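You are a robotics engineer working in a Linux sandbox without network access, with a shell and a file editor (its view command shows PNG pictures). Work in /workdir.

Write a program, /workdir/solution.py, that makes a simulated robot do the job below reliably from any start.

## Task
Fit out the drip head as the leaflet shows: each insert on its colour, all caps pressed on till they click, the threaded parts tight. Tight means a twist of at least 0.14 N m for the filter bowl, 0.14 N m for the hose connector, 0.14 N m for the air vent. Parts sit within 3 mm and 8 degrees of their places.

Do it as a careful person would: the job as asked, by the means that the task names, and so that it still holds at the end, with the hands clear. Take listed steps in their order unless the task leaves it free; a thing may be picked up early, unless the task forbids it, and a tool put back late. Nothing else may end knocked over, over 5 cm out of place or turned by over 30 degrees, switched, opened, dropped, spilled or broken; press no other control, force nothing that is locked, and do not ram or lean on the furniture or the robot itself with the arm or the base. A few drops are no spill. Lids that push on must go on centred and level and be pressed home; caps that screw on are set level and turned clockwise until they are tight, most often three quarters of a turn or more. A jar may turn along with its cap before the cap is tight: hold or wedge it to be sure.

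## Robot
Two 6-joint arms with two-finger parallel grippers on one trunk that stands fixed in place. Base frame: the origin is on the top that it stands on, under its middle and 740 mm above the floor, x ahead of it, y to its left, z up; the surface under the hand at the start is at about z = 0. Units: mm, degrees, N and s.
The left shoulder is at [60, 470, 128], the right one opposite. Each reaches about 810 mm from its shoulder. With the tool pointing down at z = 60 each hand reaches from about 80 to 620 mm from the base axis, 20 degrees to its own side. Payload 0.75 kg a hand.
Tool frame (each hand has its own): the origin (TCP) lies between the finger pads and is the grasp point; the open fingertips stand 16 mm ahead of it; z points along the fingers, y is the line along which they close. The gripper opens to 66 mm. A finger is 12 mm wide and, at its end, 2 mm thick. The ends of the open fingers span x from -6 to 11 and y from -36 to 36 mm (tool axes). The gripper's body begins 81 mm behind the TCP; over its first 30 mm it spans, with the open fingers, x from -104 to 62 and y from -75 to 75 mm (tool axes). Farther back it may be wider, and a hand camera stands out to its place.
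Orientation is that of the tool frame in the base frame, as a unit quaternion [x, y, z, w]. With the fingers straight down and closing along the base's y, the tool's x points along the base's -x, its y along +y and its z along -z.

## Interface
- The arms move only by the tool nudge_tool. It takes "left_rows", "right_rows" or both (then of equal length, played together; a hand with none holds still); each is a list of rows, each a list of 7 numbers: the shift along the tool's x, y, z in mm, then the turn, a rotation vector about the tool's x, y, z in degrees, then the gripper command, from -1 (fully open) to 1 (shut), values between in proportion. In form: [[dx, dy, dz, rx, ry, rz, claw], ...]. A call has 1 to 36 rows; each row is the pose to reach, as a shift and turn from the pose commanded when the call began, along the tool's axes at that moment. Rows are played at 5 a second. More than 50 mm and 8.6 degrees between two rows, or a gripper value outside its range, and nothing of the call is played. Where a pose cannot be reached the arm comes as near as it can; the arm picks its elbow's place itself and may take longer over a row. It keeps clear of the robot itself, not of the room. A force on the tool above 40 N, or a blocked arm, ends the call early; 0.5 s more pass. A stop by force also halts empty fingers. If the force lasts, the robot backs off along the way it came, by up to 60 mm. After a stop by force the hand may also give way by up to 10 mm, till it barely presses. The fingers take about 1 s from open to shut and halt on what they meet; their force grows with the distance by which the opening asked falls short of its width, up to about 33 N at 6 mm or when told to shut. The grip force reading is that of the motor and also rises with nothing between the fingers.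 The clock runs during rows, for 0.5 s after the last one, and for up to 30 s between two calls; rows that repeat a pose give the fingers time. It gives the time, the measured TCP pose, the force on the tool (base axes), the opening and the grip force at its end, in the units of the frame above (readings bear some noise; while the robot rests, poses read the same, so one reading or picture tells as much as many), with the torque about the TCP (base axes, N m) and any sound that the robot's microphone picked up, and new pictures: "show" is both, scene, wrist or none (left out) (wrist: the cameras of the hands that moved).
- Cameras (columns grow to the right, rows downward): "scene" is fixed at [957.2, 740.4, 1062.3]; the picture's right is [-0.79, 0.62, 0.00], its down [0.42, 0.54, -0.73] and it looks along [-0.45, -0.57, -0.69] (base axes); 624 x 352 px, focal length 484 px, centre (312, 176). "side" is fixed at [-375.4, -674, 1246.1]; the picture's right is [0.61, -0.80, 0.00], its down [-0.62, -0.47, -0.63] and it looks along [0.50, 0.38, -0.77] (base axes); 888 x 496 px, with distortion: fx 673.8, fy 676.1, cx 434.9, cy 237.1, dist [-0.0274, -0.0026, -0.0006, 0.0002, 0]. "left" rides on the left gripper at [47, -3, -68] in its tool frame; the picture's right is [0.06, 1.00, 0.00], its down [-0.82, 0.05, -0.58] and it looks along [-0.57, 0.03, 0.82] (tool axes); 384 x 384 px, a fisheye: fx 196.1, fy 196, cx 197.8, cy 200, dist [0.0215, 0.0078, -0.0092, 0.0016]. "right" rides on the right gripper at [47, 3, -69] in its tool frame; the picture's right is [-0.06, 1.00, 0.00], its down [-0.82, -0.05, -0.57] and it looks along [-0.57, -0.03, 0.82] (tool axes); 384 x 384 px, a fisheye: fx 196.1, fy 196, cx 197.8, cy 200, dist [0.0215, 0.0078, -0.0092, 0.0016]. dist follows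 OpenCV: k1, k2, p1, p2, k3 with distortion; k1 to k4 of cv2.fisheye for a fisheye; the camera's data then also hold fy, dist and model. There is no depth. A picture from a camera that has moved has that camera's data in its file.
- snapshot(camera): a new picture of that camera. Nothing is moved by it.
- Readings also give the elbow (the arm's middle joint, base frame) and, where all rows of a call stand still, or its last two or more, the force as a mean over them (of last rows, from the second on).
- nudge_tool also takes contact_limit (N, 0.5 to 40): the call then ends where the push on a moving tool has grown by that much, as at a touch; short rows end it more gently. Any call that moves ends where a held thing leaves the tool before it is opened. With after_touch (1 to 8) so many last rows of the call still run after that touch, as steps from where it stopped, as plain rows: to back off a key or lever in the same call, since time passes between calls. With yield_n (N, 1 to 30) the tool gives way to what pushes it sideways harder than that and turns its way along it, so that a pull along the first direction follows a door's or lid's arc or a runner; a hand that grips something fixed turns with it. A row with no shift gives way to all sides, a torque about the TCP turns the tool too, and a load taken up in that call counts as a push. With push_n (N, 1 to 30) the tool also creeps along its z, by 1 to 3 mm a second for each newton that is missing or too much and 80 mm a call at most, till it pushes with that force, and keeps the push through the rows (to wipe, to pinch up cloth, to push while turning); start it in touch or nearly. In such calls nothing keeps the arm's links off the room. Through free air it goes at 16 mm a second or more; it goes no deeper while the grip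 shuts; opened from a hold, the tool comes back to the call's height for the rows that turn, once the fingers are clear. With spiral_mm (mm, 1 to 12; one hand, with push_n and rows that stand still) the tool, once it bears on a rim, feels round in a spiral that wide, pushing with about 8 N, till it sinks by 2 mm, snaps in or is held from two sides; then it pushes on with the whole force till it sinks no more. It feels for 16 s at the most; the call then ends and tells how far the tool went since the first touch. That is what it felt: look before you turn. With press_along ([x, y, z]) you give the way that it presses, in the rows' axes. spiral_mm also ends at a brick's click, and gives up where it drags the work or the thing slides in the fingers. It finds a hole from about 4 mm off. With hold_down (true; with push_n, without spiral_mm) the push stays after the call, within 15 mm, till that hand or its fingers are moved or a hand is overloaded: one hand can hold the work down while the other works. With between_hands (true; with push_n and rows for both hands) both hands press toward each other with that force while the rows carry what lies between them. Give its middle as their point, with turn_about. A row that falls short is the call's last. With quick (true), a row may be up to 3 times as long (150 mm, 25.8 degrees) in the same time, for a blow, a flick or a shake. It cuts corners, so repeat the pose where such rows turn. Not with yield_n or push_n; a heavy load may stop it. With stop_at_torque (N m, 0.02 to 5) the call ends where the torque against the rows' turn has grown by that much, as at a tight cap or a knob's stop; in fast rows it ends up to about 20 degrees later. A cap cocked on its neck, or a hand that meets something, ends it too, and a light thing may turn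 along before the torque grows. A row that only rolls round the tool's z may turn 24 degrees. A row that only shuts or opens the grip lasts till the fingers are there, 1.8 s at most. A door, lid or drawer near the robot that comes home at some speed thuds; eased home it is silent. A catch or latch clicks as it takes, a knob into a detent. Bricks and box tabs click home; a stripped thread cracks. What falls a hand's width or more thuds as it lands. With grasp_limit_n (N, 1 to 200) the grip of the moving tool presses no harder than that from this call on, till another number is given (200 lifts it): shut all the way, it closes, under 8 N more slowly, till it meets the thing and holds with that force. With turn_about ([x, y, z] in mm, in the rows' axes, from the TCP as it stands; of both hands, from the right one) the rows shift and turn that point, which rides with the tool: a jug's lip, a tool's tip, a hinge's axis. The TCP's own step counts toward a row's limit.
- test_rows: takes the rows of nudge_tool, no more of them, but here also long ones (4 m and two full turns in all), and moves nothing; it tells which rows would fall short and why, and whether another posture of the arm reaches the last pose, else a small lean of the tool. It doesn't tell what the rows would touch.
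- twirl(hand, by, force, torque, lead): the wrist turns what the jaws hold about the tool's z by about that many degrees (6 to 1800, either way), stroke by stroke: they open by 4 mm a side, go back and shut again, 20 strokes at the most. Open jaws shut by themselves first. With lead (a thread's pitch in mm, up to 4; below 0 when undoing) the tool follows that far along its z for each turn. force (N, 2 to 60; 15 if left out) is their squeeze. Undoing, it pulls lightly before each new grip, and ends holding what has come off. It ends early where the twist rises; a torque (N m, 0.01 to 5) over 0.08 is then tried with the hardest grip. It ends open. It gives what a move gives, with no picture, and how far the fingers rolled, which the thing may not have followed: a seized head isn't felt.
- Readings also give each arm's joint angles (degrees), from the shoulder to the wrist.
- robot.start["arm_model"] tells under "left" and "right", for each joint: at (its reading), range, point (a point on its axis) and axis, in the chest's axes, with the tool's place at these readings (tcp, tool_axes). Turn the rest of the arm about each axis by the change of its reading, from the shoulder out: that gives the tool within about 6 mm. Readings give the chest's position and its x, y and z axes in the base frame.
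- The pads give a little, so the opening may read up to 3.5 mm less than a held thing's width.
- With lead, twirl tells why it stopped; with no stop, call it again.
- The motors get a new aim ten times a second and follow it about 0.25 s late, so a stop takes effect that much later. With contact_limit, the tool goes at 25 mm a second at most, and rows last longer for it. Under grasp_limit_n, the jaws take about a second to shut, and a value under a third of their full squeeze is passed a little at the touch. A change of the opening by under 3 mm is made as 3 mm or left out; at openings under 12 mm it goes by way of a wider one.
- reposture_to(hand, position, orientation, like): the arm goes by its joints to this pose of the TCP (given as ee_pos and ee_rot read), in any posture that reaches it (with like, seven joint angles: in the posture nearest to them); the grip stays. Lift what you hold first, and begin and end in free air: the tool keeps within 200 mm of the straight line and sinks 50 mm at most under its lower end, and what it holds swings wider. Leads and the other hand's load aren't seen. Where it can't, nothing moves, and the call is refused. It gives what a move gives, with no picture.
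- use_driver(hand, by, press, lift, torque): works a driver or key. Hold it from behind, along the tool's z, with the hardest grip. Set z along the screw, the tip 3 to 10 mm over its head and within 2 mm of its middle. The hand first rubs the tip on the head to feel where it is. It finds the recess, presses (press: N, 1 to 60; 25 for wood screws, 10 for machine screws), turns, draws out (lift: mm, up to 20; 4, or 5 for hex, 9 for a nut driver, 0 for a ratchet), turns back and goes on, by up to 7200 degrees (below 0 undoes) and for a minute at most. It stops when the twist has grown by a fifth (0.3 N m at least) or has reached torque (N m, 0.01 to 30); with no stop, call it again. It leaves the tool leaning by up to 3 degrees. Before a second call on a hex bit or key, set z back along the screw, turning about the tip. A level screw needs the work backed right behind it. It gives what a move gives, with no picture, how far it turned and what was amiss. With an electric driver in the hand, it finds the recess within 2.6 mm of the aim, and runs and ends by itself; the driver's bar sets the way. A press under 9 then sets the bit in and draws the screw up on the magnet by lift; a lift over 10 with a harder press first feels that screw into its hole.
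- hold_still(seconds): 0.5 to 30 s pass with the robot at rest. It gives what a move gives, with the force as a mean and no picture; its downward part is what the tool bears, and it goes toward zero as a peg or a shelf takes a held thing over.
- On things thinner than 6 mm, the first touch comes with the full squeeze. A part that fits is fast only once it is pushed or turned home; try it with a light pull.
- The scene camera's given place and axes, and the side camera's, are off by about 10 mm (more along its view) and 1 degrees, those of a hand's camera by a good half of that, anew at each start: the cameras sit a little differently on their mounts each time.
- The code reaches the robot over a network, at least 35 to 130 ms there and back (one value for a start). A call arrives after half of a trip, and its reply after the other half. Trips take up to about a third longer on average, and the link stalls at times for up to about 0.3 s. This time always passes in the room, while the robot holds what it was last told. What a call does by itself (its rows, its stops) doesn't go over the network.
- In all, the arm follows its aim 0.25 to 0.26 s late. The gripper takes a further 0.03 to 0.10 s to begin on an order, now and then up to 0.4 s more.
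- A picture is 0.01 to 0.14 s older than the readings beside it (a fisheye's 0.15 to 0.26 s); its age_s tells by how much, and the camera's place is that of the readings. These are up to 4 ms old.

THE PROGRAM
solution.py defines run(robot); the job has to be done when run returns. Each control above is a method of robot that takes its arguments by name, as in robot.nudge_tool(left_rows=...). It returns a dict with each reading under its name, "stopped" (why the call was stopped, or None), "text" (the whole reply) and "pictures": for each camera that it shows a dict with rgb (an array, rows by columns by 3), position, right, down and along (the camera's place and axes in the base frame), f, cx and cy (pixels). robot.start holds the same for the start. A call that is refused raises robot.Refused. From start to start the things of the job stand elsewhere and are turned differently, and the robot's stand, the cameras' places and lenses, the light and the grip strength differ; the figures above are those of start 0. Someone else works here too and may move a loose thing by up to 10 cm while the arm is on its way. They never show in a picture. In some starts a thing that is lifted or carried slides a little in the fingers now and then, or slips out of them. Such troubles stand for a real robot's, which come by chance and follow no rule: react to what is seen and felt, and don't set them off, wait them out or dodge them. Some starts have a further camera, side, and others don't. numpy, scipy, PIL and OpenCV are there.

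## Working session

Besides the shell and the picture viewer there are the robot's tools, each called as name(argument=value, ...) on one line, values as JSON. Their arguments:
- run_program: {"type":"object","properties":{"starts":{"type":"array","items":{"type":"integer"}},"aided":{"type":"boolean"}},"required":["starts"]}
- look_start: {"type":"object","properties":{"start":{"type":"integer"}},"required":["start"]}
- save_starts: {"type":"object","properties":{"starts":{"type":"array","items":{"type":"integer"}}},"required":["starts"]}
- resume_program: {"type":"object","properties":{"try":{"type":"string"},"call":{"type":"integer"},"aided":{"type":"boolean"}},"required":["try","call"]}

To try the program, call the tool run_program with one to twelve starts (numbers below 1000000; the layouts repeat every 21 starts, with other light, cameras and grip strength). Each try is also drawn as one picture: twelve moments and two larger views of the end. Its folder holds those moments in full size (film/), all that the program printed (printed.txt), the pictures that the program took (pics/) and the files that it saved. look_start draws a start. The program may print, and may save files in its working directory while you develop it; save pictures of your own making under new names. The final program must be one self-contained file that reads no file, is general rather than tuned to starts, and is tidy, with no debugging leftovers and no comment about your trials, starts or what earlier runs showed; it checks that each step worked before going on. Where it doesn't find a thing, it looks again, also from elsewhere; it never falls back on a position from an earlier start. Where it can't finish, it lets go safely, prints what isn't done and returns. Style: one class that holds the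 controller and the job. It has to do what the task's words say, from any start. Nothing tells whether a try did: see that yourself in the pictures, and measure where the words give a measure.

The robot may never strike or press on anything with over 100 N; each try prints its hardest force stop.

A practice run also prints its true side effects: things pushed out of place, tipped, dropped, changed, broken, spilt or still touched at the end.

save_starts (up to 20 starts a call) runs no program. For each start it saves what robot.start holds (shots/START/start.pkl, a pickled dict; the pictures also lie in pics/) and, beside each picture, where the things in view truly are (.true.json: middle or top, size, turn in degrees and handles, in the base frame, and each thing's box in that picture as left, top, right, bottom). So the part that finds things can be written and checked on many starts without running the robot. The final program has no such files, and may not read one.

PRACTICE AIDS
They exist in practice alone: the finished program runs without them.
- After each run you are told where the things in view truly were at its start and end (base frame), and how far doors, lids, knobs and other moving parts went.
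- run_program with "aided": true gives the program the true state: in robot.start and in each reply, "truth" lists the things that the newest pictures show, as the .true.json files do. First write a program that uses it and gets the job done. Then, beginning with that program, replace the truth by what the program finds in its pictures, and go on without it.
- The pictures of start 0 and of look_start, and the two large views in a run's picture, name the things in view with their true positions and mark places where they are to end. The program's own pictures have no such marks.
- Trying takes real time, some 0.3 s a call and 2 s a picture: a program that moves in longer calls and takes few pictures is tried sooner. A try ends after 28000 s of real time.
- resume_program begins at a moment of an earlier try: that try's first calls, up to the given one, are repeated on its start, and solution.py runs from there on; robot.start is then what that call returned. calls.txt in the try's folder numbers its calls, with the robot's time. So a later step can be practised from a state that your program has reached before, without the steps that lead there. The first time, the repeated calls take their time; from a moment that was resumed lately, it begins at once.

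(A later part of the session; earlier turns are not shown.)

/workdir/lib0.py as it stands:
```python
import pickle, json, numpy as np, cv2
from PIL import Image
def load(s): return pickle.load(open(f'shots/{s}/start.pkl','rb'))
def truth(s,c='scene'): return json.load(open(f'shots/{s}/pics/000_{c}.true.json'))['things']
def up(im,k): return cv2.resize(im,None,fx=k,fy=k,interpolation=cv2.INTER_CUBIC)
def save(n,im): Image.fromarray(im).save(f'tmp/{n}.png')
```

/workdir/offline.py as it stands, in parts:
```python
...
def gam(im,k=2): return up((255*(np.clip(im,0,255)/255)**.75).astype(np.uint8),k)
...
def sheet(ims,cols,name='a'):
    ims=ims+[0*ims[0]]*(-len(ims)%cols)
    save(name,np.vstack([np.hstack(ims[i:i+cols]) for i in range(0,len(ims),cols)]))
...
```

run_program(starts=[1000,1001,1002,1003,1004,1005,1006,1007,1008,1009,1010,1011])

```text
start 1000: the program ran to its end; ended at 879 s after 448 calls; force stops 0; side effects: none; picture: runs/027_start1000/film.png
truly, at the start (base frame, mm): red flow insert middle [102.0, -54.0, 17.0], turned 14.0 degrees; blue flow insert middle [187.0, -566.0, 17.0], turned -101.0 degrees; yellow flow insert middle [395.0, -516.0, 17.0], turned 85.0 degrees; yellow flow insert middle [100.0, -340.0, 6.0], turned 142.0 degrees; red flow insert middle [91.0, 10.0, 17.0], turned 88.0 degrees; blue flow insert middle [197.0, -340.0, 6.0], turned 11.0 degrees; filter screen middle [10.0, 95.0, 28.0], turned 159.0 degrees; clear outlet cap middle [129.0, -272.0, 21.0], turned -126.0 degrees; clear outlet cap middle [192.0, -239.0, 21.0], turned -51.0 degrees; blanking cap middle [409.0, -378.0, 8.0], turned -25.0 degrees; clear outlet cap middle [374.0, -219.0, 21.0], turned -179.0 degrees; clear outlet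 cap middle [356.0, -331.0, 21.0], turned -127.0 degrees; clear outlet cap middle [512.0, -423.0, 21.0], turned 72.0 degrees; clear outlet cap middle [439.0, -118.0, 21.0], turned 55.0 degrees; blanking cap middle [342.0, -518.0, 8.0], turned -4.0 degrees; filter bowl middle [432.0, 294.0, 33.0], turned -35.0 degrees
truly, at the end (base frame, mm): red flow insert middle [308.0, -95.0, 55.0], turned -6.0 degrees; blue flow insert middle [252.0, -195.0, 55.0], turned -42.0 degrees; yellow flow insert middle [252.0, -95.0, 55.0], turned 154.0 degrees; yellow flow insert middle [308.0, -245.0, 55.0], turned 9.0 degrees; red flow insert middle [252.0, -145.0, 55.0], turned 108.0 degrees; blue flow insert middle [308.0, -145.0, 55.0], turned 132.0 degrees; filter screen middle [281.0, -27.0, 66.0], turned 158.0 degrees; clear outlet cap middle [308.0, -95.0, 67.0], turned -136.0 degrees; clear outlet cap middle [308.0, -145.0, 67.0], turned -1.0 degrees; blanking cap middle [252.0, -245.0, 54.0], turned 14.0 degrees; clear outlet cap middle [252.0, -95.0, 67.0], turned -139.0 degrees; clear outlet cap middle [308.0, -245.0, 67.0], turned -108.0 degrees; clear outlet cap middle [252.0, -145.0, 67.0], turned 122.0 degrees; clear outlet cap middle [252.0, -195.0, 67.0], turned 65.0 degrees; blanking cap middle [308.0, -195.0, 54.0], turned 56.0 degrees; filter bowl middle [280.0, -27.0, 71.0], turned 59.0 degrees

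start 1001: the program ran to its end; ended at 761 s after 389 calls; force stops 0; side effects: none; picture: runs/027_start1001/film.png
truly, at the start (base frame, mm): red flow insert middle [336.0, -396.0, 17.0], turned -33.0 degrees; blue flow insert middle [471.0, -264.0, 17.0], turned 42.0 degrees; yellow flow insert middle [79.0, -332.0, 17.0], turned -148.0 degrees; yellow flow insert middle [532.0, -292.0, 17.0], turned -90.0 degrees; red flow insert middle [335.0, -221.0, 17.0], turned 14.0 degrees; blue flow insert middle [134.0, -307.0, 17.0], turned 161.0 degrees; filter screen middle [174.0, 212.0, 28.0], turned 82.0 degrees; clear outlet cap middle [492.0, 10.0, 21.0], turned -160.0 degrees; clear outlet cap middle [480.0, 117.0, 21.0], turned -107.0 degrees; blanking cap middle [181.0, -174.0, 8.0], turned -130.0 degrees; clear outlet cap middle [482.0, -92.0, 21.0], turned -54.0 degrees; clear outlet cap middle [198.0, -74.0, 21.0], turned 25.0 degrees; clear outlet cap middle [194.0, -24.0, 21.0], turned -167.0 degrees; clear outlet cap middle [238.0, -188.0, 21.0], turned 64.0 degrees; blanking cap middle [438.0, -465.0, 8.0], turned 137.0 degrees; filter bowl middle [92.0, 203.0, 33.0], turned 157.0 degrees
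truly, at the end (base frame, mm): red flow insert middle [302.0, -45.0, 55.0], turned 17.0 degrees; blue flow insert middle [302.0, -95.0, 55.0], turned 72.0 degrees; yellow flow insert middle [357.0, -145.0, 55.0], turned 122.0 degrees; yellow flow insert middle [302.0, 5.0, 55.0], turned -139.0 degrees; red flow insert middle [358.0, 5.0, 55.0], turned 34.0 degrees; blue flow insert middle [358.0, -44.0, 55.0], turned -128.0 degrees; filter screen middle [330.0, 73.0, 66.0], turned 92.0 degrees; clear outlet cap middle [358.0, 5.0, 67.0], turned -169.0 degrees; clear outlet cap middle [358.0, -45.0, 67.0], turned -127.0 degrees; blanking cap middle [358.0, -95.0, 54.0], turned -150.0 degrees; clear outlet cap middle [358.0, -145.0, 67.0], turned -44.0 degrees; clear outlet cap middle [302.0, 5.0, 67.0], turned 15.0 degrees; clear outlet cap middle [302.0, -45.0, 67.0], turned -176.0 degrees; clear outlet cap middle [302.0, -95.0, 67.0], turned 63.0 degrees; blanking cap middle [302.0, -145.0, 54.0], turned -173.0 degrees; filter bowl middle [330.0, 73.0, 71.0], turned -18.0 degrees

start 1002: the program ran to its end; ended at 791 s after 400 calls; force stops 0; side effects: none; picture: runs/027_start1002/film.png
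truly, at the start (base frame, mm): red flow insert middle [415.0, -124.0, 17.0], turned -78.0 degrees; blue flow insert middle [280.0, -285.0, 17.0], turned -25.0 degrees; yellow flow insert middle [57.0, -71.0, 17.0], turned -7.0 degrees; yellow flow insert middle [351.0, -336.0, 17.0], turned -140.0 degrees; red flow insert middle [383.0, -122.0, 17.0], turned 62.0 degrees; blue flow insert middle [214.0, -163.0, 29.0], turned -175.0 degrees; filter screen middle [88.0, 260.0, 28.0], turned -156.0 degrees; clear outlet cap middle [213.0, -528.0, 21.0], turned 169.0 degrees; clear outlet cap middle [421.0, -51.0, 21.0], turned 44.0 degrees; blanking cap middle [387.0, -411.0, 8.0], turned 13.0 degrees; clear outlet cap middle [279.0, -336.0, 21.0], turned 87.0 degrees; clear outlet cap middle [26.0, -264.0, 21.0], turned 119.0 degrees; clear outlet cap middle [405.0, -221.0, 21.0], turned -77.0 degrees; clear outlet cap middle [470.0, -342.0, 21.0], turned 44.0 degrees; blanking cap middle [371.0, -513.0, 8.0], turned 19.0 degrees; filter bowl middle [158.0, -14.0, 33.0], turned -57.0 degrees
truly, at the end (base frame, mm): red flow insert middle [252.0, -95.0, 55.0], turned -59.0 degrees; blue flow insert middle [252.0, -145.0, 55.0], turned -5.0 degrees; yellow flow insert middle [308.0, -195.0, 55.0], turned 63.0 degrees; yellow flow insert middle [252.0, -45.0, 55.0], turned -98.0 degrees; red flow insert middle [308.0, -45.0, 55.0], turned 72.0 degrees; blue flow insert middle [308.0, -95.0, 55.0], turned -114.0 degrees; filter screen middle [279.0, 23.0, 66.0], turned -76.0 degrees; clear outlet cap middle [308.0, -45.0, 67.0], turned 179.0 degrees; clear outlet cap middle [252.0, -145.0, 67.0], turned 52.0 degrees; blanking cap middle [252.0, -195.0, 54.0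], turned 62.0 degrees; clear outlet cap middle [308.0, -195.0, 67.0], turned 106.0 degrees; clear outlet cap middle [308.0, -95.0, 67.0], turned 78.0 degrees; clear outlet cap middle [252.0, -45.0, 67.0], turned -47.0 degrees; clear outlet cap middle [252.0, -95.0, 67.0], turned 83.0 degrees; blanking cap middle [308.0, -145.0, 54.0], turned 78.0 degrees; filter bowl middle [280.0, 23.0, 71.0], turned 124.0 degrees

start 1003: the program ran to its end; ended at 763 s after 378 calls; force stops 0; side effects: none; picture: runs/027_start1003/film.png
truly, at the start (base frame, mm): red flow insert middle [471.0, -305.0, 17.0], turned -77.0 degrees; blue flow insert middle [279.0, -491.0, 17.0], turned -117.0 degrees; yellow flow insert middle [363.0, -233.0, 17.0], turned 115.0 degrees; yellow flow insert middle [436.0, -423.0, 17.0], turned -55.0 degrees; red flow insert middle [148.0, -118.0, 17.0], turned -41.0 degrees; blue flow insert middle [298.0, -305.0, 17.0], turned -85.0 degrees; filter screen middle [92.0, -111.0, 28.0], turned -47.0 degrees; clear outlet cap middle [219.0, -567.0, 21.0], turned -81.0 degrees; clear outlet cap middle [421.0, -145.0, 21.0], turned -59.0 degrees; blanking cap middle [289.0, -377.0, 8.0], turned 111.0 degrees; clear outlet cap middle [527.0, -369.0, 21.0], turned 12.0 degrees; clear outlet cap middle [412.0, -15.0, 21.0], turned 40.0 degrees; clear outlet cap middle [71.0, -187.0, 21.0], turned 177.0 degrees; clear outlet cap middle [413.0, -280.0, 21.0], turned 109.0 degrees; blanking cap middle [397.0, -534.0, 8.0], turned -158.0 degrees; filter bowl middle [201.0, 170.0, 33.0], turned -107.0 degrees
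truly, at the end (base frame, mm): red flow insert middle [252.0, -95.0, 55.0], turned -36.0 degrees; blue flow insert middle [308.0, -95.0, 55.0], turned -57.0 degrees; yellow flow insert middle [252.0, -45.0, 55.0], turned 173.0 degrees; yellow flow insert middle [308.0, -195.0, 55.0], turned -14.0 degrees; red flow insert middle [308.0, -45.0, 55.0], turned -60.0 degrees; blue flow insert middle [252.0, -145.0, 55.0], turned -64.0 degrees; filter screen middle [279.0, 23.0, 66.0], turned -63.0 degrees; clear outlet cap middle [308.0, -95.0, 67.0], turned -109.0 degrees; clear outlet cap middle [252.0, -45.0, 67.0], turned -29.0 degrees; blanking cap middle [308.0, -145.0, 54.0], turned 142.0 degrees; clear outlet cap middle [252.0, -95.0, 67.0], turned 63.0 degrees; clear outlet cap middle [252.0, -145.0, 67.0], turned 50.0 degrees; clear outlet cap middle [308.0, -45.0, 67.0], turned 148.0 degrees; clear outlet cap middle [308.0, -195.0, 67.0], turned 128.0 degrees; blanking cap middle [252.0, -195.0, 54.0], turned -88.0 degrees; filter bowl middle [280.0, 23.0, 71.0], turned 59.0 degrees

start 1004: the program ran to its end; ended at 796 s after 410 calls; force stops 0; side effects: none; picture: runs/027_start1004/film.png
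truly, at the start (base frame, mm): red flow insert middle [180.0, -326.0, 17.0], turned 6.0 degrees; blue flow insert middle [489.0, -354.0, 17.0], turned 92.0 degrees; yellow flow insert middle [328.0, -406.0, 17.0], turned 27.0 degrees; yellow flow insert middle [408.0, -341.0, 17.0], turned 121.0 degrees; red flow insert middle [444.0, -340.0, 17.0], turned 46.0 degrees; blue flow insert middle [460.0, -393.0, 17.0], turned 70.0 degrees; filter screen middle [197.0, 259.0, 28.0], turned 76.0 degrees; clear outlet cap middle [109.0, -202.0, 21.0], turned -178.0 degrees; clear outlet cap middle [449.0, -153.0, 21.0], turned -178.0 degrees; blanking cap middle [387.0, -531.0, 8.0], turned 117.0 degrees; clear outlet cap middle [501.0, -186.0, 21.0], turned 80.0 degrees; clear outlet cap middle [133.0, -132.0, 21.0], turned 12.0 degrees; clear outlet cap middle [63.0, -277.0, 21.0], turned -161.0 degrees; clear outlet cap middle [360.0, -353.0, 21.0], turned -21.0 degrees; blanking cap middle [483.0, -285.0, 8.0], turned 113.0 degrees; filter bowl middle [350.0, 181.0, 33.0], turned -176.0 degrees
truly, at the end (base frame, mm): red flow insert middle [358.0, -95.0, 55.0], turned 7.0 degrees; blue flow insert middle [302.0, -195.0, 55.0], turned 132.0 degrees; yellow flow insert middle [358.0, -244.0, 55.0], turned 57.0 degrees; yellow flow insert middle [302.0, -95.0, 55.0], turned 161.0 degrees; red flow insert middle [302.0, -145.0, 55.0], turned 77.0 degrees; blue flow insert middle [358.0, -145.0, 55.0], turned 107.0 degrees; filter screen middle [330.0, -27.0, 66.0], turned -144.0 degrees; clear outlet cap middle [302.0, -95.0, 67.0], turned 163.0 degrees; clear outlet cap middle [358.0, -95.0, 67.0], turned -160.0 degrees; blanking cap middle [358.0, -195.0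, 54.0], turned 178.0 degrees; clear outlet cap middle [302.0, -195.0, 67.0], turned 101.0 degrees; clear outlet cap middle [358.0, -145.0, 67.0], turned -26.0 degrees; clear outlet cap middle [358.0, -245.0, 67.0], turned 149.0 degrees; clear outlet cap middle [302.0, -145.0, 67.0], turned 5.0 degrees; blanking cap middle [302.0, -245.0, 54.0], turned 144.0 degrees; filter bowl middle [330.0, -27.0, 71.0], turned -61.0 degrees

start 1005: the program ran to its end; ended at 892 s after 473 calls; force stops 0; side effects: none; picture: runs/027_start1005/film.png
truly, at the start (base frame, mm): red flow insert middle [590.0, -170.0, 17.0], turned 160.0 degrees; blue flow insert middle [456.0, -461.0, 17.0], turned -73.0 degrees; yellow flow insert middle [65.0, -262.0, 17.0], turned -135.0 degrees; yellow flow insert middle [393.0, -371.0, 17.0], turned -95.0 degrees; red flow insert middle [379.0, -314.0, 17.0], turned -52.0 degrees; blue flow insert middle [463.0, -244.0, 17.0], turned -64.0 degrees; filter screen middle [215.0, 23.0, 28.0], turned 152.0 degrees; clear outlet cap middle [314.0, -518.0, 21.0], turned -89.0 degrees; clear outlet cap middle [427.0, -333.0, 21.0], turned -86.0 degrees; blanking cap middle [487.0, -316.0, 8.0], turned 162.0 degrees; clear outlet cap middle [379.0, -415.0, 21.0], turned 154.0 degrees; clear outlet cap middle [182.0, -487.0, 21.0], turned -73.0 degrees; clear outlet cap middle [112.0, -56.0, 21.0], turned 30.0 degrees; clear outlet cap middle [379.0, -200.0, 21.0], turned 86.0 degrees; blanking cap middle [168.0, -387.0, 8.0], turned -84.0 degrees; filter bowl middle [209.0, 306.0, 33.0], turned -162.0 degrees
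truly, at the end (base frame, mm): red flow insert middle [358.0, 5.0, 55.0], turned -170.0 degrees; blue flow insert middle [358.0, -45.0, 55.0], turned -23.0 degrees; yellow flow insert middle [358.0, -145.0, 55.0], turned -175.0 degrees; yellow flow insert middle [302.0, 5.0, 55.0], turned -55.0 degrees; red flow insert middle [302.0, -45.0, 55.0], turned -12.0 degrees; blue flow insert middle [302.0, -95.0, 55.0], turned -34.0 degrees; filter screen middle [330.0, 73.0, 66.0], turned 163.0 degrees; clear outlet cap middle [358.0, -145.0, 67.0], turned -98.0 degrees; clear outlet cap middle [302.0, -45.0, 67.0], turned -45.0 degrees; blanking cap middle [302.0, -145.0, 54.0], turned -168.0 degrees; clear outlet cap middle [302.0, 5.0, 67.0], turned -157.0 degrees; clear outlet cap middle [358.0, 5.0, 67.0], turned 107.0 degrees; clear outlet cap middle [358.0, -45.0, 67.0], turned 0.0 degrees; clear outlet cap middle [302.0, -95.0, 67.0], turned 67.0 degrees; blanking cap middle [358.0, -95.0, 54.0], turned 55.0 degrees; filter bowl middle [330.0, 73.0, 71.0], turned -7.0 degrees

start 1006: the program ran to its end; ended at 761 s after 376 calls; force stops 0; side effects: none; picture: runs/027_start1006/film.png
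truly, at the start (base frame, mm): red flow insert middle [353.0, -403.0, 17.0], turned 10.0 degrees; blue flow insert middle [257.0, -270.0, 27.0], turned -94.0 degrees; yellow flow insert middle [292.0, -427.0, 17.0], turned -44.0 degrees; yellow flow insert middle [472.0, -394.0, 17.0], turned 145.0 degrees; red flow insert middle [308.0, -470.0, 17.0], turned -13.0 degrees; blue flow insert middle [492.0, -253.0, 17.0], turned -17.0 degrees; filter screen middle [162.0, 197.0, 28.0], turned -89.0 degrees; clear outlet cap middle [346.0, -233.0, 21.0], turned -117.0 degrees; clear outlet cap middle [487.0, 27.0, 21.0], turned 156.0 degrees; blanking cap middle [549.0, -375.0, 8.0], turned 160.0 degrees; clear outlet cap middle [147.0, -222.0, 21.0], turned -46.0 degrees; clear outlet cap middle [356.0, -336.0, 21.0], turned -26.0 degrees; clear outlet cap middle [94.0, -104.0, 21.0], turned -2.0 degrees; clear outlet cap middle [429.0, -426.0, 21.0], turned 97.0 degrees; blanking cap middle [498.0, -324.0, 8.0], turned 110.0 degrees; filter bowl middle [59.0, 171.0, 33.0], turned -101.0 degrees
truly, at the end (base frame, mm): red flow insert middle [302.0, -45.0, 55.0], turned 61.0 degrees; blue flow insert middle [358.0, -45.0, 55.0], turned -82.0 degrees; yellow flow insert middle [358.0, -145.0, 55.0], turned -5.0 degrees; yellow flow insert middle [302.0, 5.0, 55.0], turned -164.0 degrees; red flow insert middle [358.0, 6.0, 55.0], turned -90.0 degrees; blue flow insert middle [303.0, -95.0, 55.0], turned 14.0 degrees; filter screen middle [329.0, 73.0, 66.0], turned -78.0 degrees; clear outlet cap middle [302.0, 5.0, 67.0], turned -96.0 degrees; clear outlet cap middle [358.0, 5.0, 67.0], turned 147.0 degrees; blanking cap middle [302.0, -145.0, 54.0], turned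 -159.0 degrees; clear outlet cap middle [358.0, -45.0, 67.0], turned -64.0 degrees; clear outlet cap middle [302.0, -45.0, 67.0], turned 15.0 degrees; clear outlet cap middle [358.0, -145.0, 67.0], turned -30.0 degrees; clear outlet cap middle [302.0, -95.0, 67.0], turned 148.0 degrees; blanking cap middle [358.0, -95.0, 54.0], turned 141.0 degrees; filter bowl middle [330.0, 73.0, 71.0], turned 95.0 degrees

start 1007: the program ran to its end; ended at 849 s after 421 calls; force stops 0; side effects: none; picture: runs/027_start1007/film.png
truly, at the start (base frame, mm): red flow insert middle [383.0, -211.0, 6.0], turned -18.0 degrees; blue flow insert middle [141.0, -127.0, 17.0], turned 104.0 degrees; yellow flow insert middle [336.0, -232.0, 17.0], turned 51.0 degrees; yellow flow insert middle [207.0, -129.0, 17.0], turned 28.0 degrees; red flow insert middle [210.0, -201.0, 17.0], turned 3.0 degrees; blue flow insert middle [219.0, -462.0, 17.0], turned -174.0 degrees; filter screen middle [172.0, 52.0, 28.0], turned -5.0 degrees; clear outlet cap middle [436.0, -355.0, 21.0], turned -7.0 degrees; clear outlet cap middle [413.0, -252.0, 21.0], turned 157.0 degrees; blanking cap middle [446.0, -201.0, 8.0], turned -118.0 degrees; clear outlet cap middle [322.0, -543.0, 21.0], turned 63.0 degrees; clear outlet cap middle [421.0, 45.0, 21.0], turned -5.0 degrees; clear outlet cap middle [100.0, -247.0, 21.0], turned 70.0 degrees; clear outlet cap middle [222.0, -520.0, 21.0], turned -79.0 degrees; blanking cap middle [347.0, -345.0, 8.0], turned 150.0 degrees; filter bowl middle [38.0, 190.0, 33.0], turned -24.0 degrees
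truly, at the end (base frame, mm): red flow insert middle [358.0, 5.0, 55.0], turned -52.0 degrees; blue flow insert middle [358.0, -45.0, 55.0], turned 75.0 degrees; yellow flow insert middle [302.0, 5.0, 55.0], turned 71.0 degrees; yellow flow insert middle [358.0, -145.0, 55.0], turned 18.0 degrees; red flow insert middle [302.0, -45.0, 55.0], turned 3.0 degrees; blue flow insert middle [302.0, -95.0, 55.0], turned -114.0 degrees; filter screen middle [330.0, 73.0, 66.0], turned 16.0 degrees; clear outlet cap middle [302.0, -45.0, 67.0], turned 33.0 degrees; clear outlet cap middle [302.0, -95.0, 67.0], turned -173.0 degrees; blanking cap middle [302.0, -145.0, 54.0], turned -95.0 degrees; clear outlet cap middle [358.0, 5.0, 67.0], turned -98.0 degrees; clear outlet cap middle [358.0, -45.0, 67.0], turned -65.0 degrees; clear outlet cap middle [358.0, -145.0, 67.0], turned 39.0 degrees; clear outlet cap middle [302.0, 5.0, 67.0], turned 53.0 degrees; blanking cap middle [358.0, -95.0, 54.0], turned -180.0 degrees; filter bowl middle [330.0, 73.0, 71.0], turned 176.0 degrees

start 1008: the program ran to its end; ended at 801 s after 393 calls; force stops 0; side effects: none; picture: runs/027_start1008/film.png
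truly, at the start (base frame, mm): red flow insert middle [263.0, -17.0, 29.0], turned 163.0 degrees; blue flow insert middle [281.0, -430.0, 17.0], turned 118.0 degrees; yellow flow insert middle [127.0, -188.0, 17.0], turned -77.0 degrees; yellow flow insert middle [510.0, -130.0, 17.0], turned -77.0 degrees; red flow insert middle [428.0, -194.0, 17.0], turned 125.0 degrees; blue flow insert middle [459.0, -372.0, 17.0], turned -34.0 degrees; filter screen middle [234.0, 387.0, 28.0], turned 16.0 degrees; clear outlet cap middle [338.0, -340.0, 21.0], turned 124.0 degrees; clear outlet cap middle [119.0, -85.0, 21.0], turned 93.0 degrees; blanking cap middle [446.0, -297.0, 8.0], turned 53.0 degrees; clear outlet cap middle [546.0, -270.0, 21.0], turned -8.0 degrees; clear outlet cap middle [443.0, 3.0, 21.0], turned 8.0 degrees; clear outlet cap middle [569.0, -452.0, 21.0], turned 18.0 degrees; clear outlet cap middle [382.0, -236.0, 21.0], turned 175.0 degrees; blanking cap middle [475.0, -191.0, 8.0], turned 80.0 degrees; filter bowl middle [487.0, 173.0, 33.0], turned -133.0 degrees
truly, at the end (base frame, mm): red flow insert middle [358.0, 5.0, 55.0], turned 103.0 degrees; blue flow insert middle [358.0, -45.0, 55.0], turned 167.0 degrees; yellow flow insert middle [302.0, 5.0, 55.0], turned -98.0 degrees; yellow flow insert middle [358.0, -145.0, 55.0], turned -68.0 degrees; red flow insert middle [302.0, -45.0, 55.0], turned 144.0 degrees; blue flow insert middle [302.0, -95.0, 55.0], turned 15.0 degrees; filter screen middle [329.0, 74.0, 66.0], turned 36.0 degrees; clear outlet cap middle [358.0, -145.0, 67.0], turned 154.0 degrees; clear outlet cap middle [358.0, -45.0, 67.0], turned 73.0 degrees; blanking cap middle [358.0, -95.0, 54.0], turned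 83.0 degrees; clear outlet cap middle [302.0, -95.0, 67.0], turned 31.0 degrees; clear outlet cap middle [358.0, 5.0, 67.0], turned 4.0 degrees; clear outlet cap middle [302.0, -45.0, 67.0], turned 77.0 degrees; clear outlet cap middle [302.0, 5.0, 67.0], turned -165.0 degrees; blanking cap middle [302.0, -145.0, 54.0], turned 100.0 degrees; filter bowl middle [330.0, 73.0, 71.0], turned 2.0 degrees

start 1009: the program ran to its end; ended at 889 s after 472 calls; force stops 0; side effects: none; picture: runs/027_start1009/film.png
truly, at the start (base frame, mm): red flow insert middle [136.0, -90.0, 17.0], turned 170.0 degrees; blue flow insert middle [384.0, -219.0, 17.0], turned -105.0 degrees; yellow flow insert middle [266.0, -438.0, 17.0], turned 170.0 degrees; yellow flow insert middle [228.0, 34.0, 17.0], turned -12.0 degrees; red flow insert middle [440.0, -334.0, 17.0], turned -50.0 degrees; blue flow insert middle [370.0, -348.0, 17.0], turned 24.0 degrees; filter screen middle [136.0, 44.0, 28.0], turned 157.0 degrees; clear outlet cap middle [212.0, -137.0, 21.0], turned 1.0 degrees; clear outlet cap middle [338.0, -278.0, 21.0], turned 29.0 degrees; blanking cap middle [492.0, -46.0, 8.0], turned 87.0 degrees; clear outlet cap middle [498.0, -394.0, 21.0], turned 180.0 degrees; clear outlet cap middle [482.0, 70.0, 21.0], turned 119.0 degrees; clear outlet cap middle [146.0, -137.0, 21.0], turned 178.0 degrees; clear outlet cap middle [386.0, -440.0, 21.0], turned -144.0 degrees; blanking cap middle [417.0, -270.0, 8.0], turned 115.0 degrees; filter bowl middle [431.0, 158.0, 33.0], turned -21.0 degrees
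truly, at the end (base frame, mm): red flow insert middle [358.0, 5.0, 55.0], turned 149.0 degrees; blue flow insert middle [302.0, -95.0, 55.0], turned -87.0 degrees; yellow flow insert middle [302.0, 5.0, 55.0], turned -140.0 degrees; yellow flow insert middle [358.0, -145.0, 55.0], turned -33.0 degrees; red flow insert middle [303.0, -45.0, 55.0], turned -11.0 degrees; blue flow insert middle [358.0, -45.0, 55.0], turned 63.0 degrees; filter screen middle [330.0, 73.0, 66.0], turned -175.0 degrees; clear outlet cap middle [358.0, -145.0, 67.0], turned -22.0 degrees; clear outlet cap middle [302.0, 5.0, 67.0], turned 58.0 degrees; blanking cap middle [358.0, -95.0, 54.0], turned 126.0 degrees; clear outlet cap middle [302.0, -95.0, 67.0], turned -132.0 degrees; clear outlet cap middle [358.0, 5.0, 67.0], turned 99.0 degrees; clear outlet cap middle [358.0, -45.0, 67.0], turned 158.0 degrees; clear outlet cap middle [302.0, -45.0, 67.0], turned -85.0 degrees; blanking cap middle [302.0, -145.0, 54.0], turned 134.0 degrees; filter bowl middle [330.0, 73.0, 71.0], turned 128.0 degrees

start 1010: the program ran to its end; ended at 954 s after 467 calls; force stops 0; side effects: none; picture: runs/027_start1010/film.png
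truly, at the start (base frame, mm): red flow insert middle [248.0, -259.0, 17.0], turned 127.0 degrees; blue flow insert middle [452.0, -368.0, 17.0], turned 86.0 degrees; yellow flow insert middle [355.0, -583.0, 17.0], turned 82.0 degrees; yellow flow insert middle [191.0, -492.0, 17.0], turned -160.0 degrees; red flow insert middle [482.0, -405.0, 17.0], turned 175.0 degrees; blue flow insert middle [400.0, -268.0, 17.0], turned 75.0 degrees; filter screen middle [351.0, 240.0, 28.0], turned -86.0 degrees; clear outlet cap middle [453.0, -34.0, 21.0], turned 77.0 degrees; clear outlet cap middle [462.0, -173.0, 21.0], turned 73.0 degrees; blanking cap middle [465.0, -483.0, 8.0], turned 137.0 degrees; clear outlet cap middle [472.0, -97.0, 21.0], turned -160.0 degrees; clear outlet cap middle [297.0, -530.0, 21.0], turned 28.0 degrees; clear outlet cap middle [211.0, 19.0, 21.0], turned -137.0 degrees; clear outlet cap middle [150.0, -367.0, 21.0], turned 102.0 degrees; blanking cap middle [61.0, -279.0, 8.0], turned 106.0 degrees; filter bowl middle [138.0, -50.0, 33.0], turned -85.0 degrees
truly, at the end (base frame, mm): red flow insert middle [358.0, -45.0, 55.0], turned 127.0 degrees; blue flow insert middle [302.0, -145.0, 55.0], turned 126.0 degrees; yellow flow insert middle [358.0, -195.0, 55.0], turned 62.0 degrees; yellow flow insert middle [302.0, -46.0, 55.0], turned -140.0 degrees; red flow insert middle [302.0, -95.0, 55.0], turned -135.0 degrees; blue flow insert middle [358.0, -95.0, 55.0], turned 95.0 degrees; filter screen middle [330.0, 23.0, 66.0], turned -105.0 degrees; clear outlet cap middle [358.0, -95.0, 67.0], turned 62.0 degrees; clear outlet cap middle [302.0, -145.0, 67.0], turned 96.0 degrees; blanking cap middle [302.0, -195.0, 54.0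], turned -174.0 degrees; clear outlet cap middle [358.0, -195.0, 67.0], turned -159.0 degrees; clear outlet cap middle [358.0, -45.0, 67.0], turned 97.0 degrees; clear outlet cap middle [302.0, -45.0, 67.0], turned -147.0 degrees; clear outlet cap middle [302.0, -95.0, 67.0], turned -177.0 degrees; blanking cap middle [358.0, -145.0, 54.0], turned 76.0 degrees; filter bowl middle [330.0, 23.0, 71.0], turned 100.0 degrees

start 1011: the program ran to its end; ended at 835 s after 415 calls; force stops 0; side effects: none; picture: runs/027_start1011/film.png
truly, at the start (base frame, mm): red flow insert middle [62.0, -317.0, 17.0], turned -89.0 degrees; blue flow insert middle [449.0, -392.0, 17.0], turned 0.0 degrees; yellow flow insert middle [492.0, -152.0, 17.0], turned -132.0 degrees; yellow flow insert middle [333.0, -332.0, 17.0], turned -23.0 degrees; red flow insert middle [472.0, -463.0, 17.0], turned -15.0 degrees; blue flow insert middle [97.0, -130.0, 17.0], turned 11.0 degrees; filter screen middle [119.0, 89.0, 28.0], turned -148.0 degrees; clear outlet cap middle [477.0, -255.0, 21.0], turned -29.0 degrees; clear outlet cap middle [171.0, -380.0, 21.0], turned -13.0 degrees; blanking cap middle [397.0, -280.0, 8.0], turned 160.0 degrees; clear outlet cap middle [483.0, -323.0, 21.0], turned -41.0 degrees; clear outlet cap middle [473.0, -34.0, 21.0], turned -2.0 degrees; clear outlet cap middle [141.0, -67.0, 21.0], turned -141.0 degrees; clear outlet cap middle [527.0, -483.0, 21.0], turned -86.0 degrees; blanking cap middle [231.0, -515.0, 8.0], turned -13.0 degrees; filter bowl middle [219.0, 272.0, 33.0], turned 11.0 degrees
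truly, at the end (base frame, mm): red flow insert middle [358.0, 5.0, 55.0], turned -10.0 degrees; blue flow insert middle [302.0, -95.0, 55.0], turned 49.0 degrees; yellow flow insert middle [302.0, 5.0, 55.0], turned -112.0 degrees; yellow flow insert middle [358.0, -145.0, 55.0], turned -4.0 degrees; red flow insert middle [302.0, -45.0, 55.0], turned 45.0 degrees; blue flow insert middle [358.0, -44.0, 55.0], turned -10.0 degrees; filter screen middle [330.0, 73.0, 66.0], turned -119.0 degrees; clear outlet cap middle [302.0, -45.0, 67.0], turned 1.0 degrees; clear outlet cap middle [358.0, -45.0, 67.0], turned -83.0 degrees; blanking cap middle [302.0, -145.0, 54.0], turned 180.0 degrees; clear outlet cap middle [302.0, 5.0, 67.0], turned -2.0 degrees; clear outlet cap middle [302.0, -95.0, 67.0], turned 28.0 degrees; clear outlet cap middle [358.0, 5.0, 67.0], turned -162.0 degrees; clear outlet cap middle [358.0, -145.0, 67.0], turned -37.0 degrees; blanking cap middle [358.0, -95.0, 54.0], turned 6.0 degrees; filter bowl middle [330.0, 73.0, 71.0], turned 165.0 degrees
```

```bash
cd /workdir; ls runs/027_start1000 runs/027_start1000/film; ls runs/027_start1000/pics | tail -6; wc -c runs/027_*/printed.txt; tail -5 runs/027_start1000/calls.txt; python3 -c "
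from PIL import Image; import glob
for f in sorted(glob.glob('runs/027_start1000/film/*.png'))[-3:]: print(f, Image.open(f).size)"
```

```text
runs/027_start1000:
calls.txt
film
film.png
pics
printed.txt
solution.py

runs/027_start1000/film:
00_0s.png
01_41s.png
02_67s.png
03_111s.png
04_158s.png
05_224s.png
06_278s.png
07_385s.png
08_532s.png
09_702s.png
10_778s.png
11_879s.png
453_left.json
453_left.png
454_left.json
454_left.png
500_left.json
500_left.png
0 runs/027_start1000/printed.txt
0 runs/027_start1001/printed.txt
0 runs/027_start1002/printed.txt
0 runs/027_start1003/printed.txt
0 runs/027_start1004/printed.txt
0 runs/027_start1005/printed.txt
0 runs/027_start1006/printed.txt
0 runs/027_start1007/printed.txt
0 runs/027_start1008/printed.txt
0 runs/027_start1009/printed.txt
0 runs/027_start1010/printed.txt
0 runs/027_start1011/printed.txt
0 total
444 871.3 s nudge_tool
445 872.0 s nudge_tool
446 873.4 s nudge_tool
447 875.2 s nudge_tool
448 879.0 s nudge_tool
runs/027_start1000/film/09_702s.png (640, 400)
runs/027_start1000/film/10_778s.png (640, 400)
runs/027_start1000/film/11_879s.png (640, 400)
```

```bash
cd /workdir && cat > t84.py <<'E'
# end check of unaided runs: zoom of the last film frame round the T-piece + last wrist picture
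import sys,glob,cv2,numpy as np
from offline import sheet,gam
ims=[];wr=[]
for d in sorted(glob.glob(f'runs/{sys.argv[1]}_start*')):
    im=cv2.imread(sorted(glob.glob(d+'/film/*.png'))[-1])[...,::-1]
    f=im.astype(int); g=((f[...,1]>f[...,0]+25)&(f[...,1]>f[...,2]+25)).astype(np.uint8); g[:150]=0; g[:,:200]=0; g[:,400:]=0
    n,lab,st,c=cv2.connectedComponentsWithStats(g); x,y=c[1+st[1:,4].argmax()].astype(int)
    z=cv2.resize(im[y-105:y+35,x-35:x+105],None,fx=2.3,fy=2.3,interpolation=cv2.INTER_CUBIC).copy(); cv2.putText(z,d[-4:],(4,20),0,.7,(255,255,255),2); ims.append(z)
    p=sorted(glob.glob(d+'/pics/*.png'),key=lambda s:int(s.split('/')[-1].split('_')[0]))[-1]
    w=gam(cv2.imread(p)[...,::-1][30:290,60:320],1.24); cv2.putText(w,d[-4:],(4,20),0,.7,(255,255,255),2); wr.append(w)
sheet(ims,4,'a'); sheet(wr,4,'b')
E
python3 t84.py 027
```

```text
Traceback (most recent call last):
  File "/workdir/t84.py", line 8, in <module>
    n,lab,st,c=cv2.connectedComponentsWithStats(g); x,y=c[1+st[1:,4].argmax()].astype(int)
                                                            ~~~~~~~~~~~~~~~^^
ValueError: attempt to get argmax of an empty sequence
```

View /workdir/tmp/a.png

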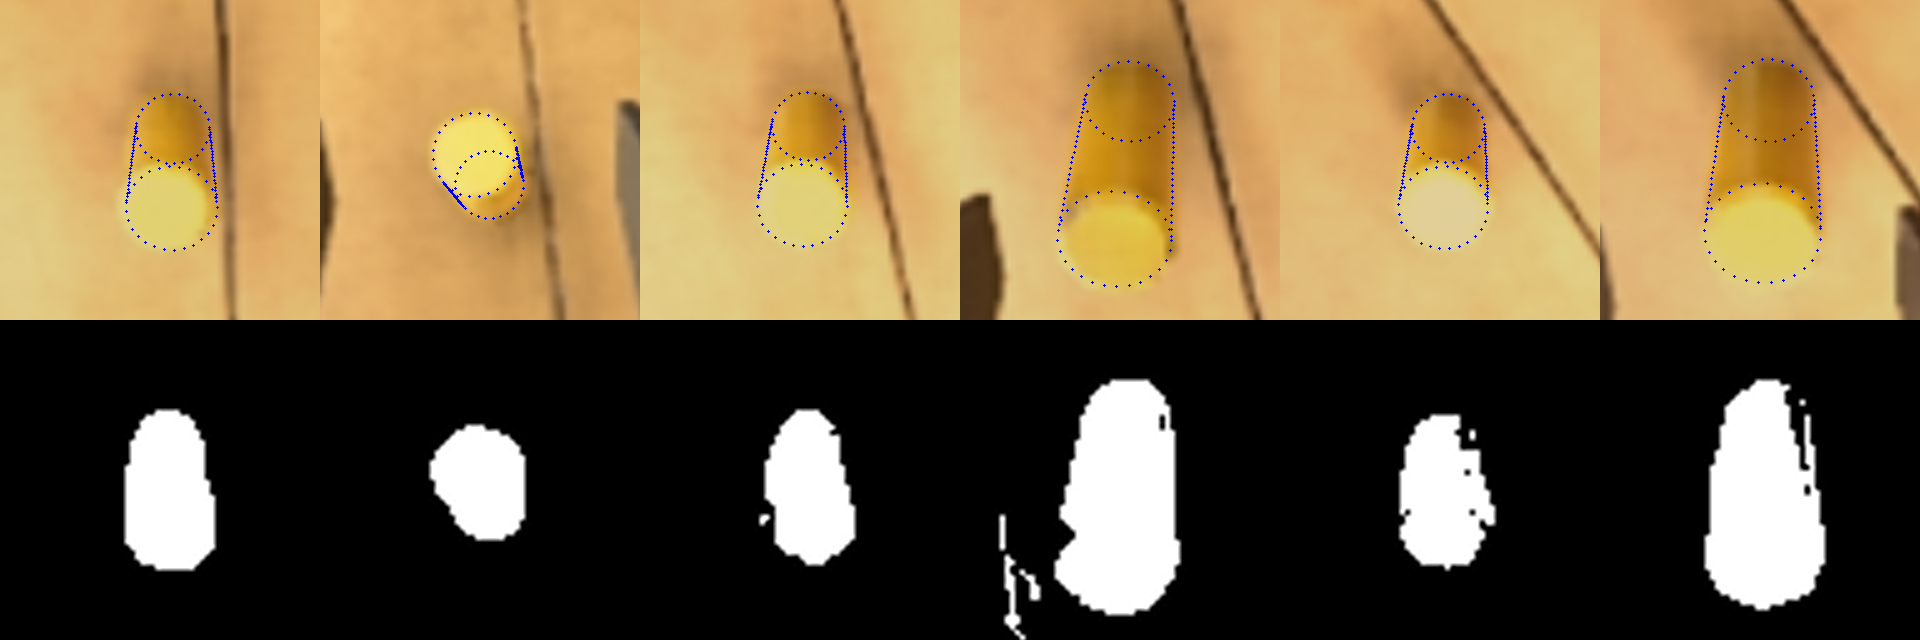

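View /workdir/tmp/b.png

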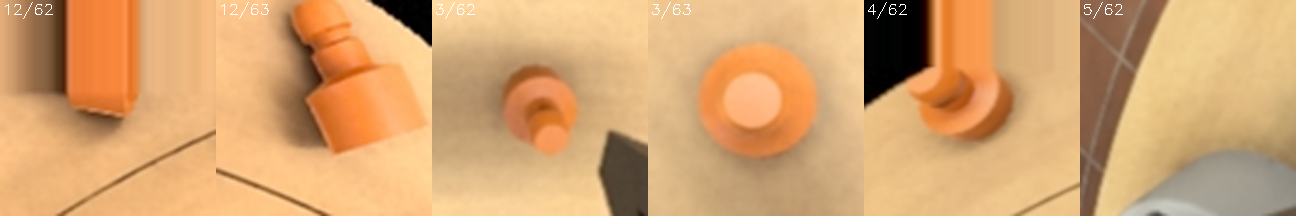

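```bash
cd /workdir && python3 - <<'E'
s=open('t84.py').read().split('\n')
s=[l for l in s if not l.strip().startswith(('f=im','n,lab'))]
s='\n'.join(s).replace("im[y-105:y+35,x-35:x+105],None,fx=2.3,fy=2.3","im[130:310,190:390],None,fx=2,fy=2")
open('t84.py','w').write(s)
E
rm -f tmp/a.png tmp/b.png; python3 t84.py 027 && ls tmp/a.png tmp/b.png
```

```text
tmp/a.png
tmp/b.png
```

View /workdir/tmp/a.png

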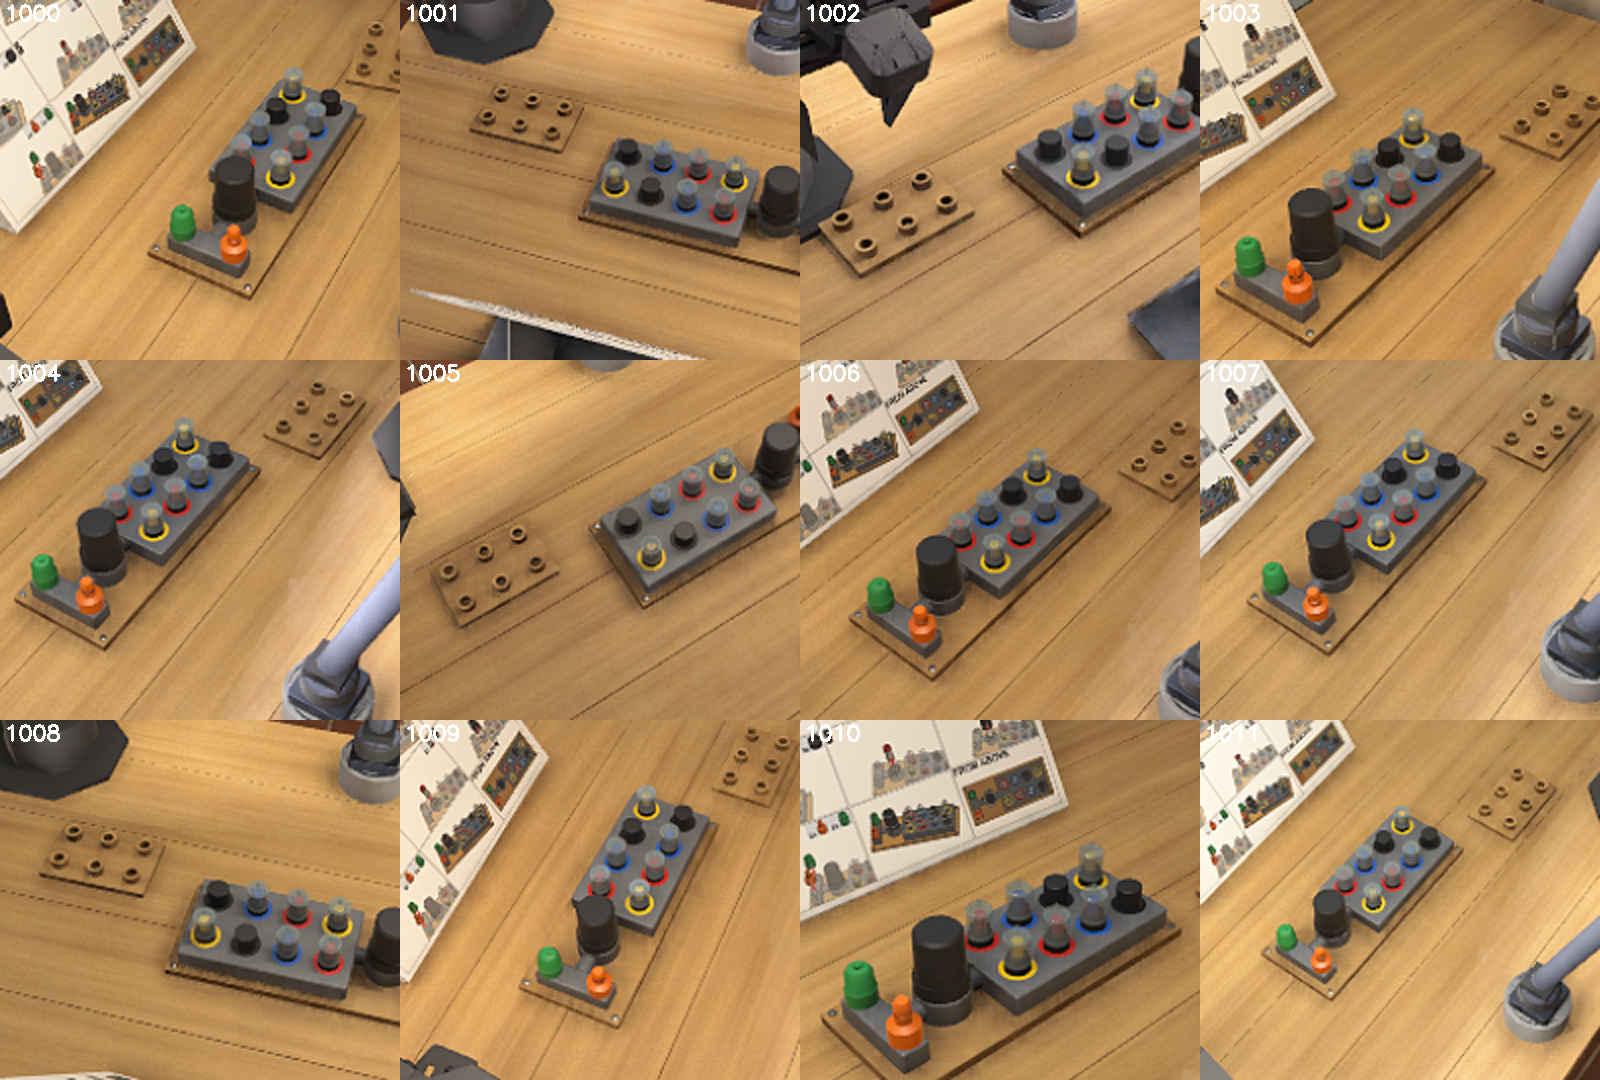

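View /workdir/tmp/b.png

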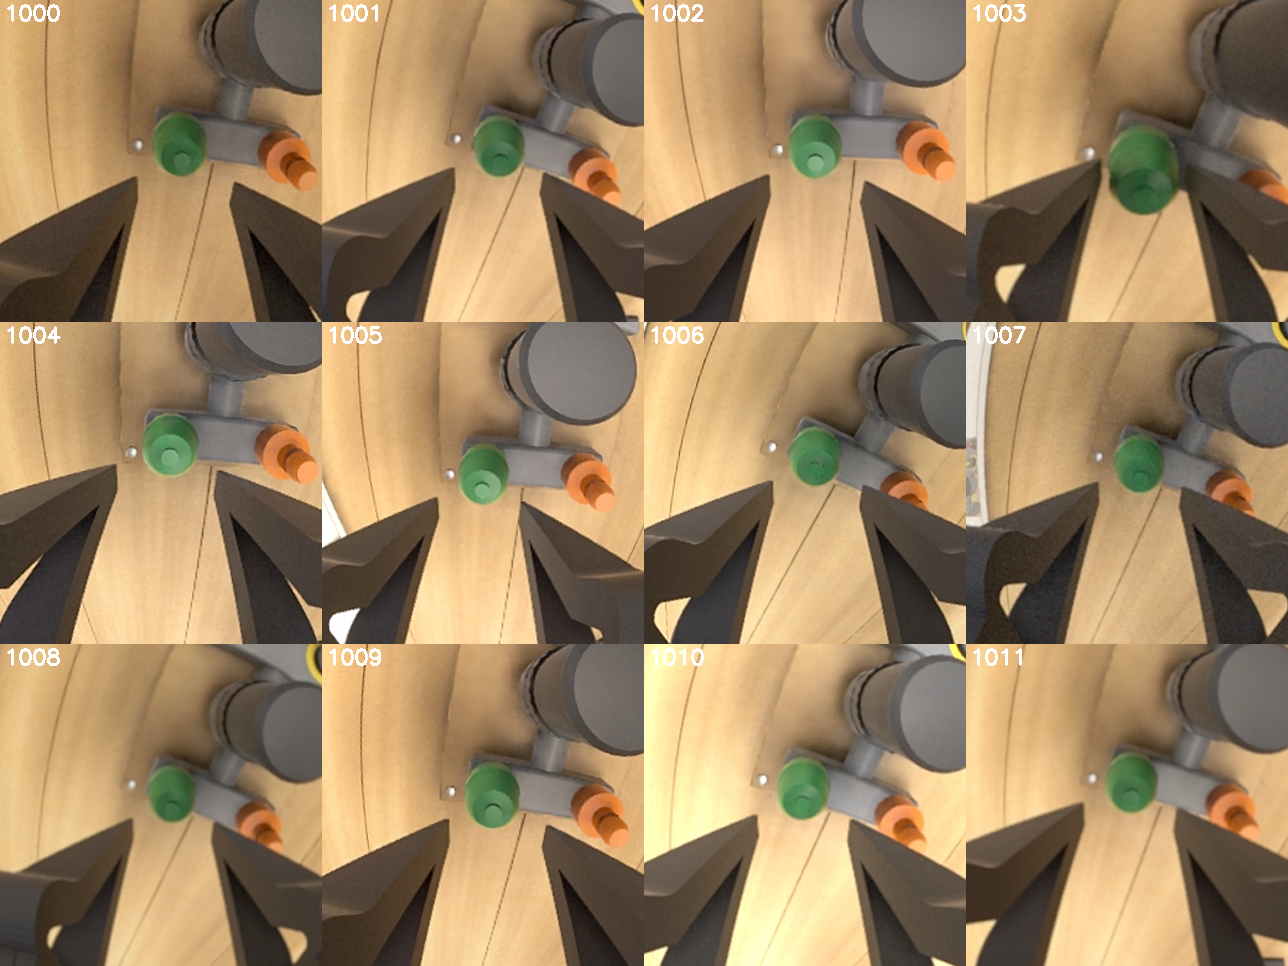

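```bash
cd /workdir && tail -9 runs/027_start1003/calls.txt; ls runs/027_start1003/pics | tail -6; for f in $(ls runs/027_start1003/pics/*.json | tail -2) $(ls runs/027_start1002/pics/*.json | tail -1); do echo $f; cut -c1-400 $f | tr -d '\n ' | cut -c1-330; echo; done; tail -6 runs/027_start1002/calls.txt
```

```text
370 750.6 s nudge_tool
371 751.6 s nudge_tool
372 753.0 s nudge_tool
373 754.5 s nudge_tool
374 755.3 s nudge_tool
375 756.3 s nudge_tool
376 757.4 s nudge_tool
377 758.2 s nudge_tool
378 762.9 s nudge_tool
384_left.json
384_left.png
385_left.json
385_left.png
425_left.json
425_left.png
runs/027_start1003/pics/385_left.json
{"position":[322.8,43.0,186.9],"right":[-0.9514,-0.2959,0.0853],"down":[-0.222,0.8511,0.4757],"along":[-0.2133,0.4336,-0.8755],"f":196.1,"cx":197.8,"cy":200.0,"fy":196.0,"dist":[0.0215,0.0078,-0.0092,0.0016],"model":"fisheye","age_s":0.161}

runs/027_start1003/pics/425_left.json
{"position":[322.7,44.8,155.0],"right":[-0.9506,-0.2993,0.0824],"down":[-0.2242,0.8456,0.4845],"along":[-0.2147,0.4421,-0.8709],"f":196.1,"cx":197.8,"cy":200.0,"fy":196.0,"dist":[0.0215,0.0078,-0.0092,0.0016],"model":"fisheye","age_s":0.161}

runs/027_start1002/pics/449_left.json
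{"position":[313.3,40.3,193.2],"right":[-1.0,-0.0095,0.0003],"down":[-0.0076,0.815,0.5794],"along":[-0.0058,0.5794,-0.8151],"f":196.1,"cx":197.8,"cy":200.0,"fy":196.0,"dist":[0.0215,0.0078,-0.0092,0.0016],"model":"fisheye","age_s":0.214}

395 781.9 s nudge_tool
396 783.3 s nudge_tool
397 784.0 s nudge_tool
398 785.4 s nudge_tool
399 787.2 s nudge_tool
400 790.7 s nudge_tool
```

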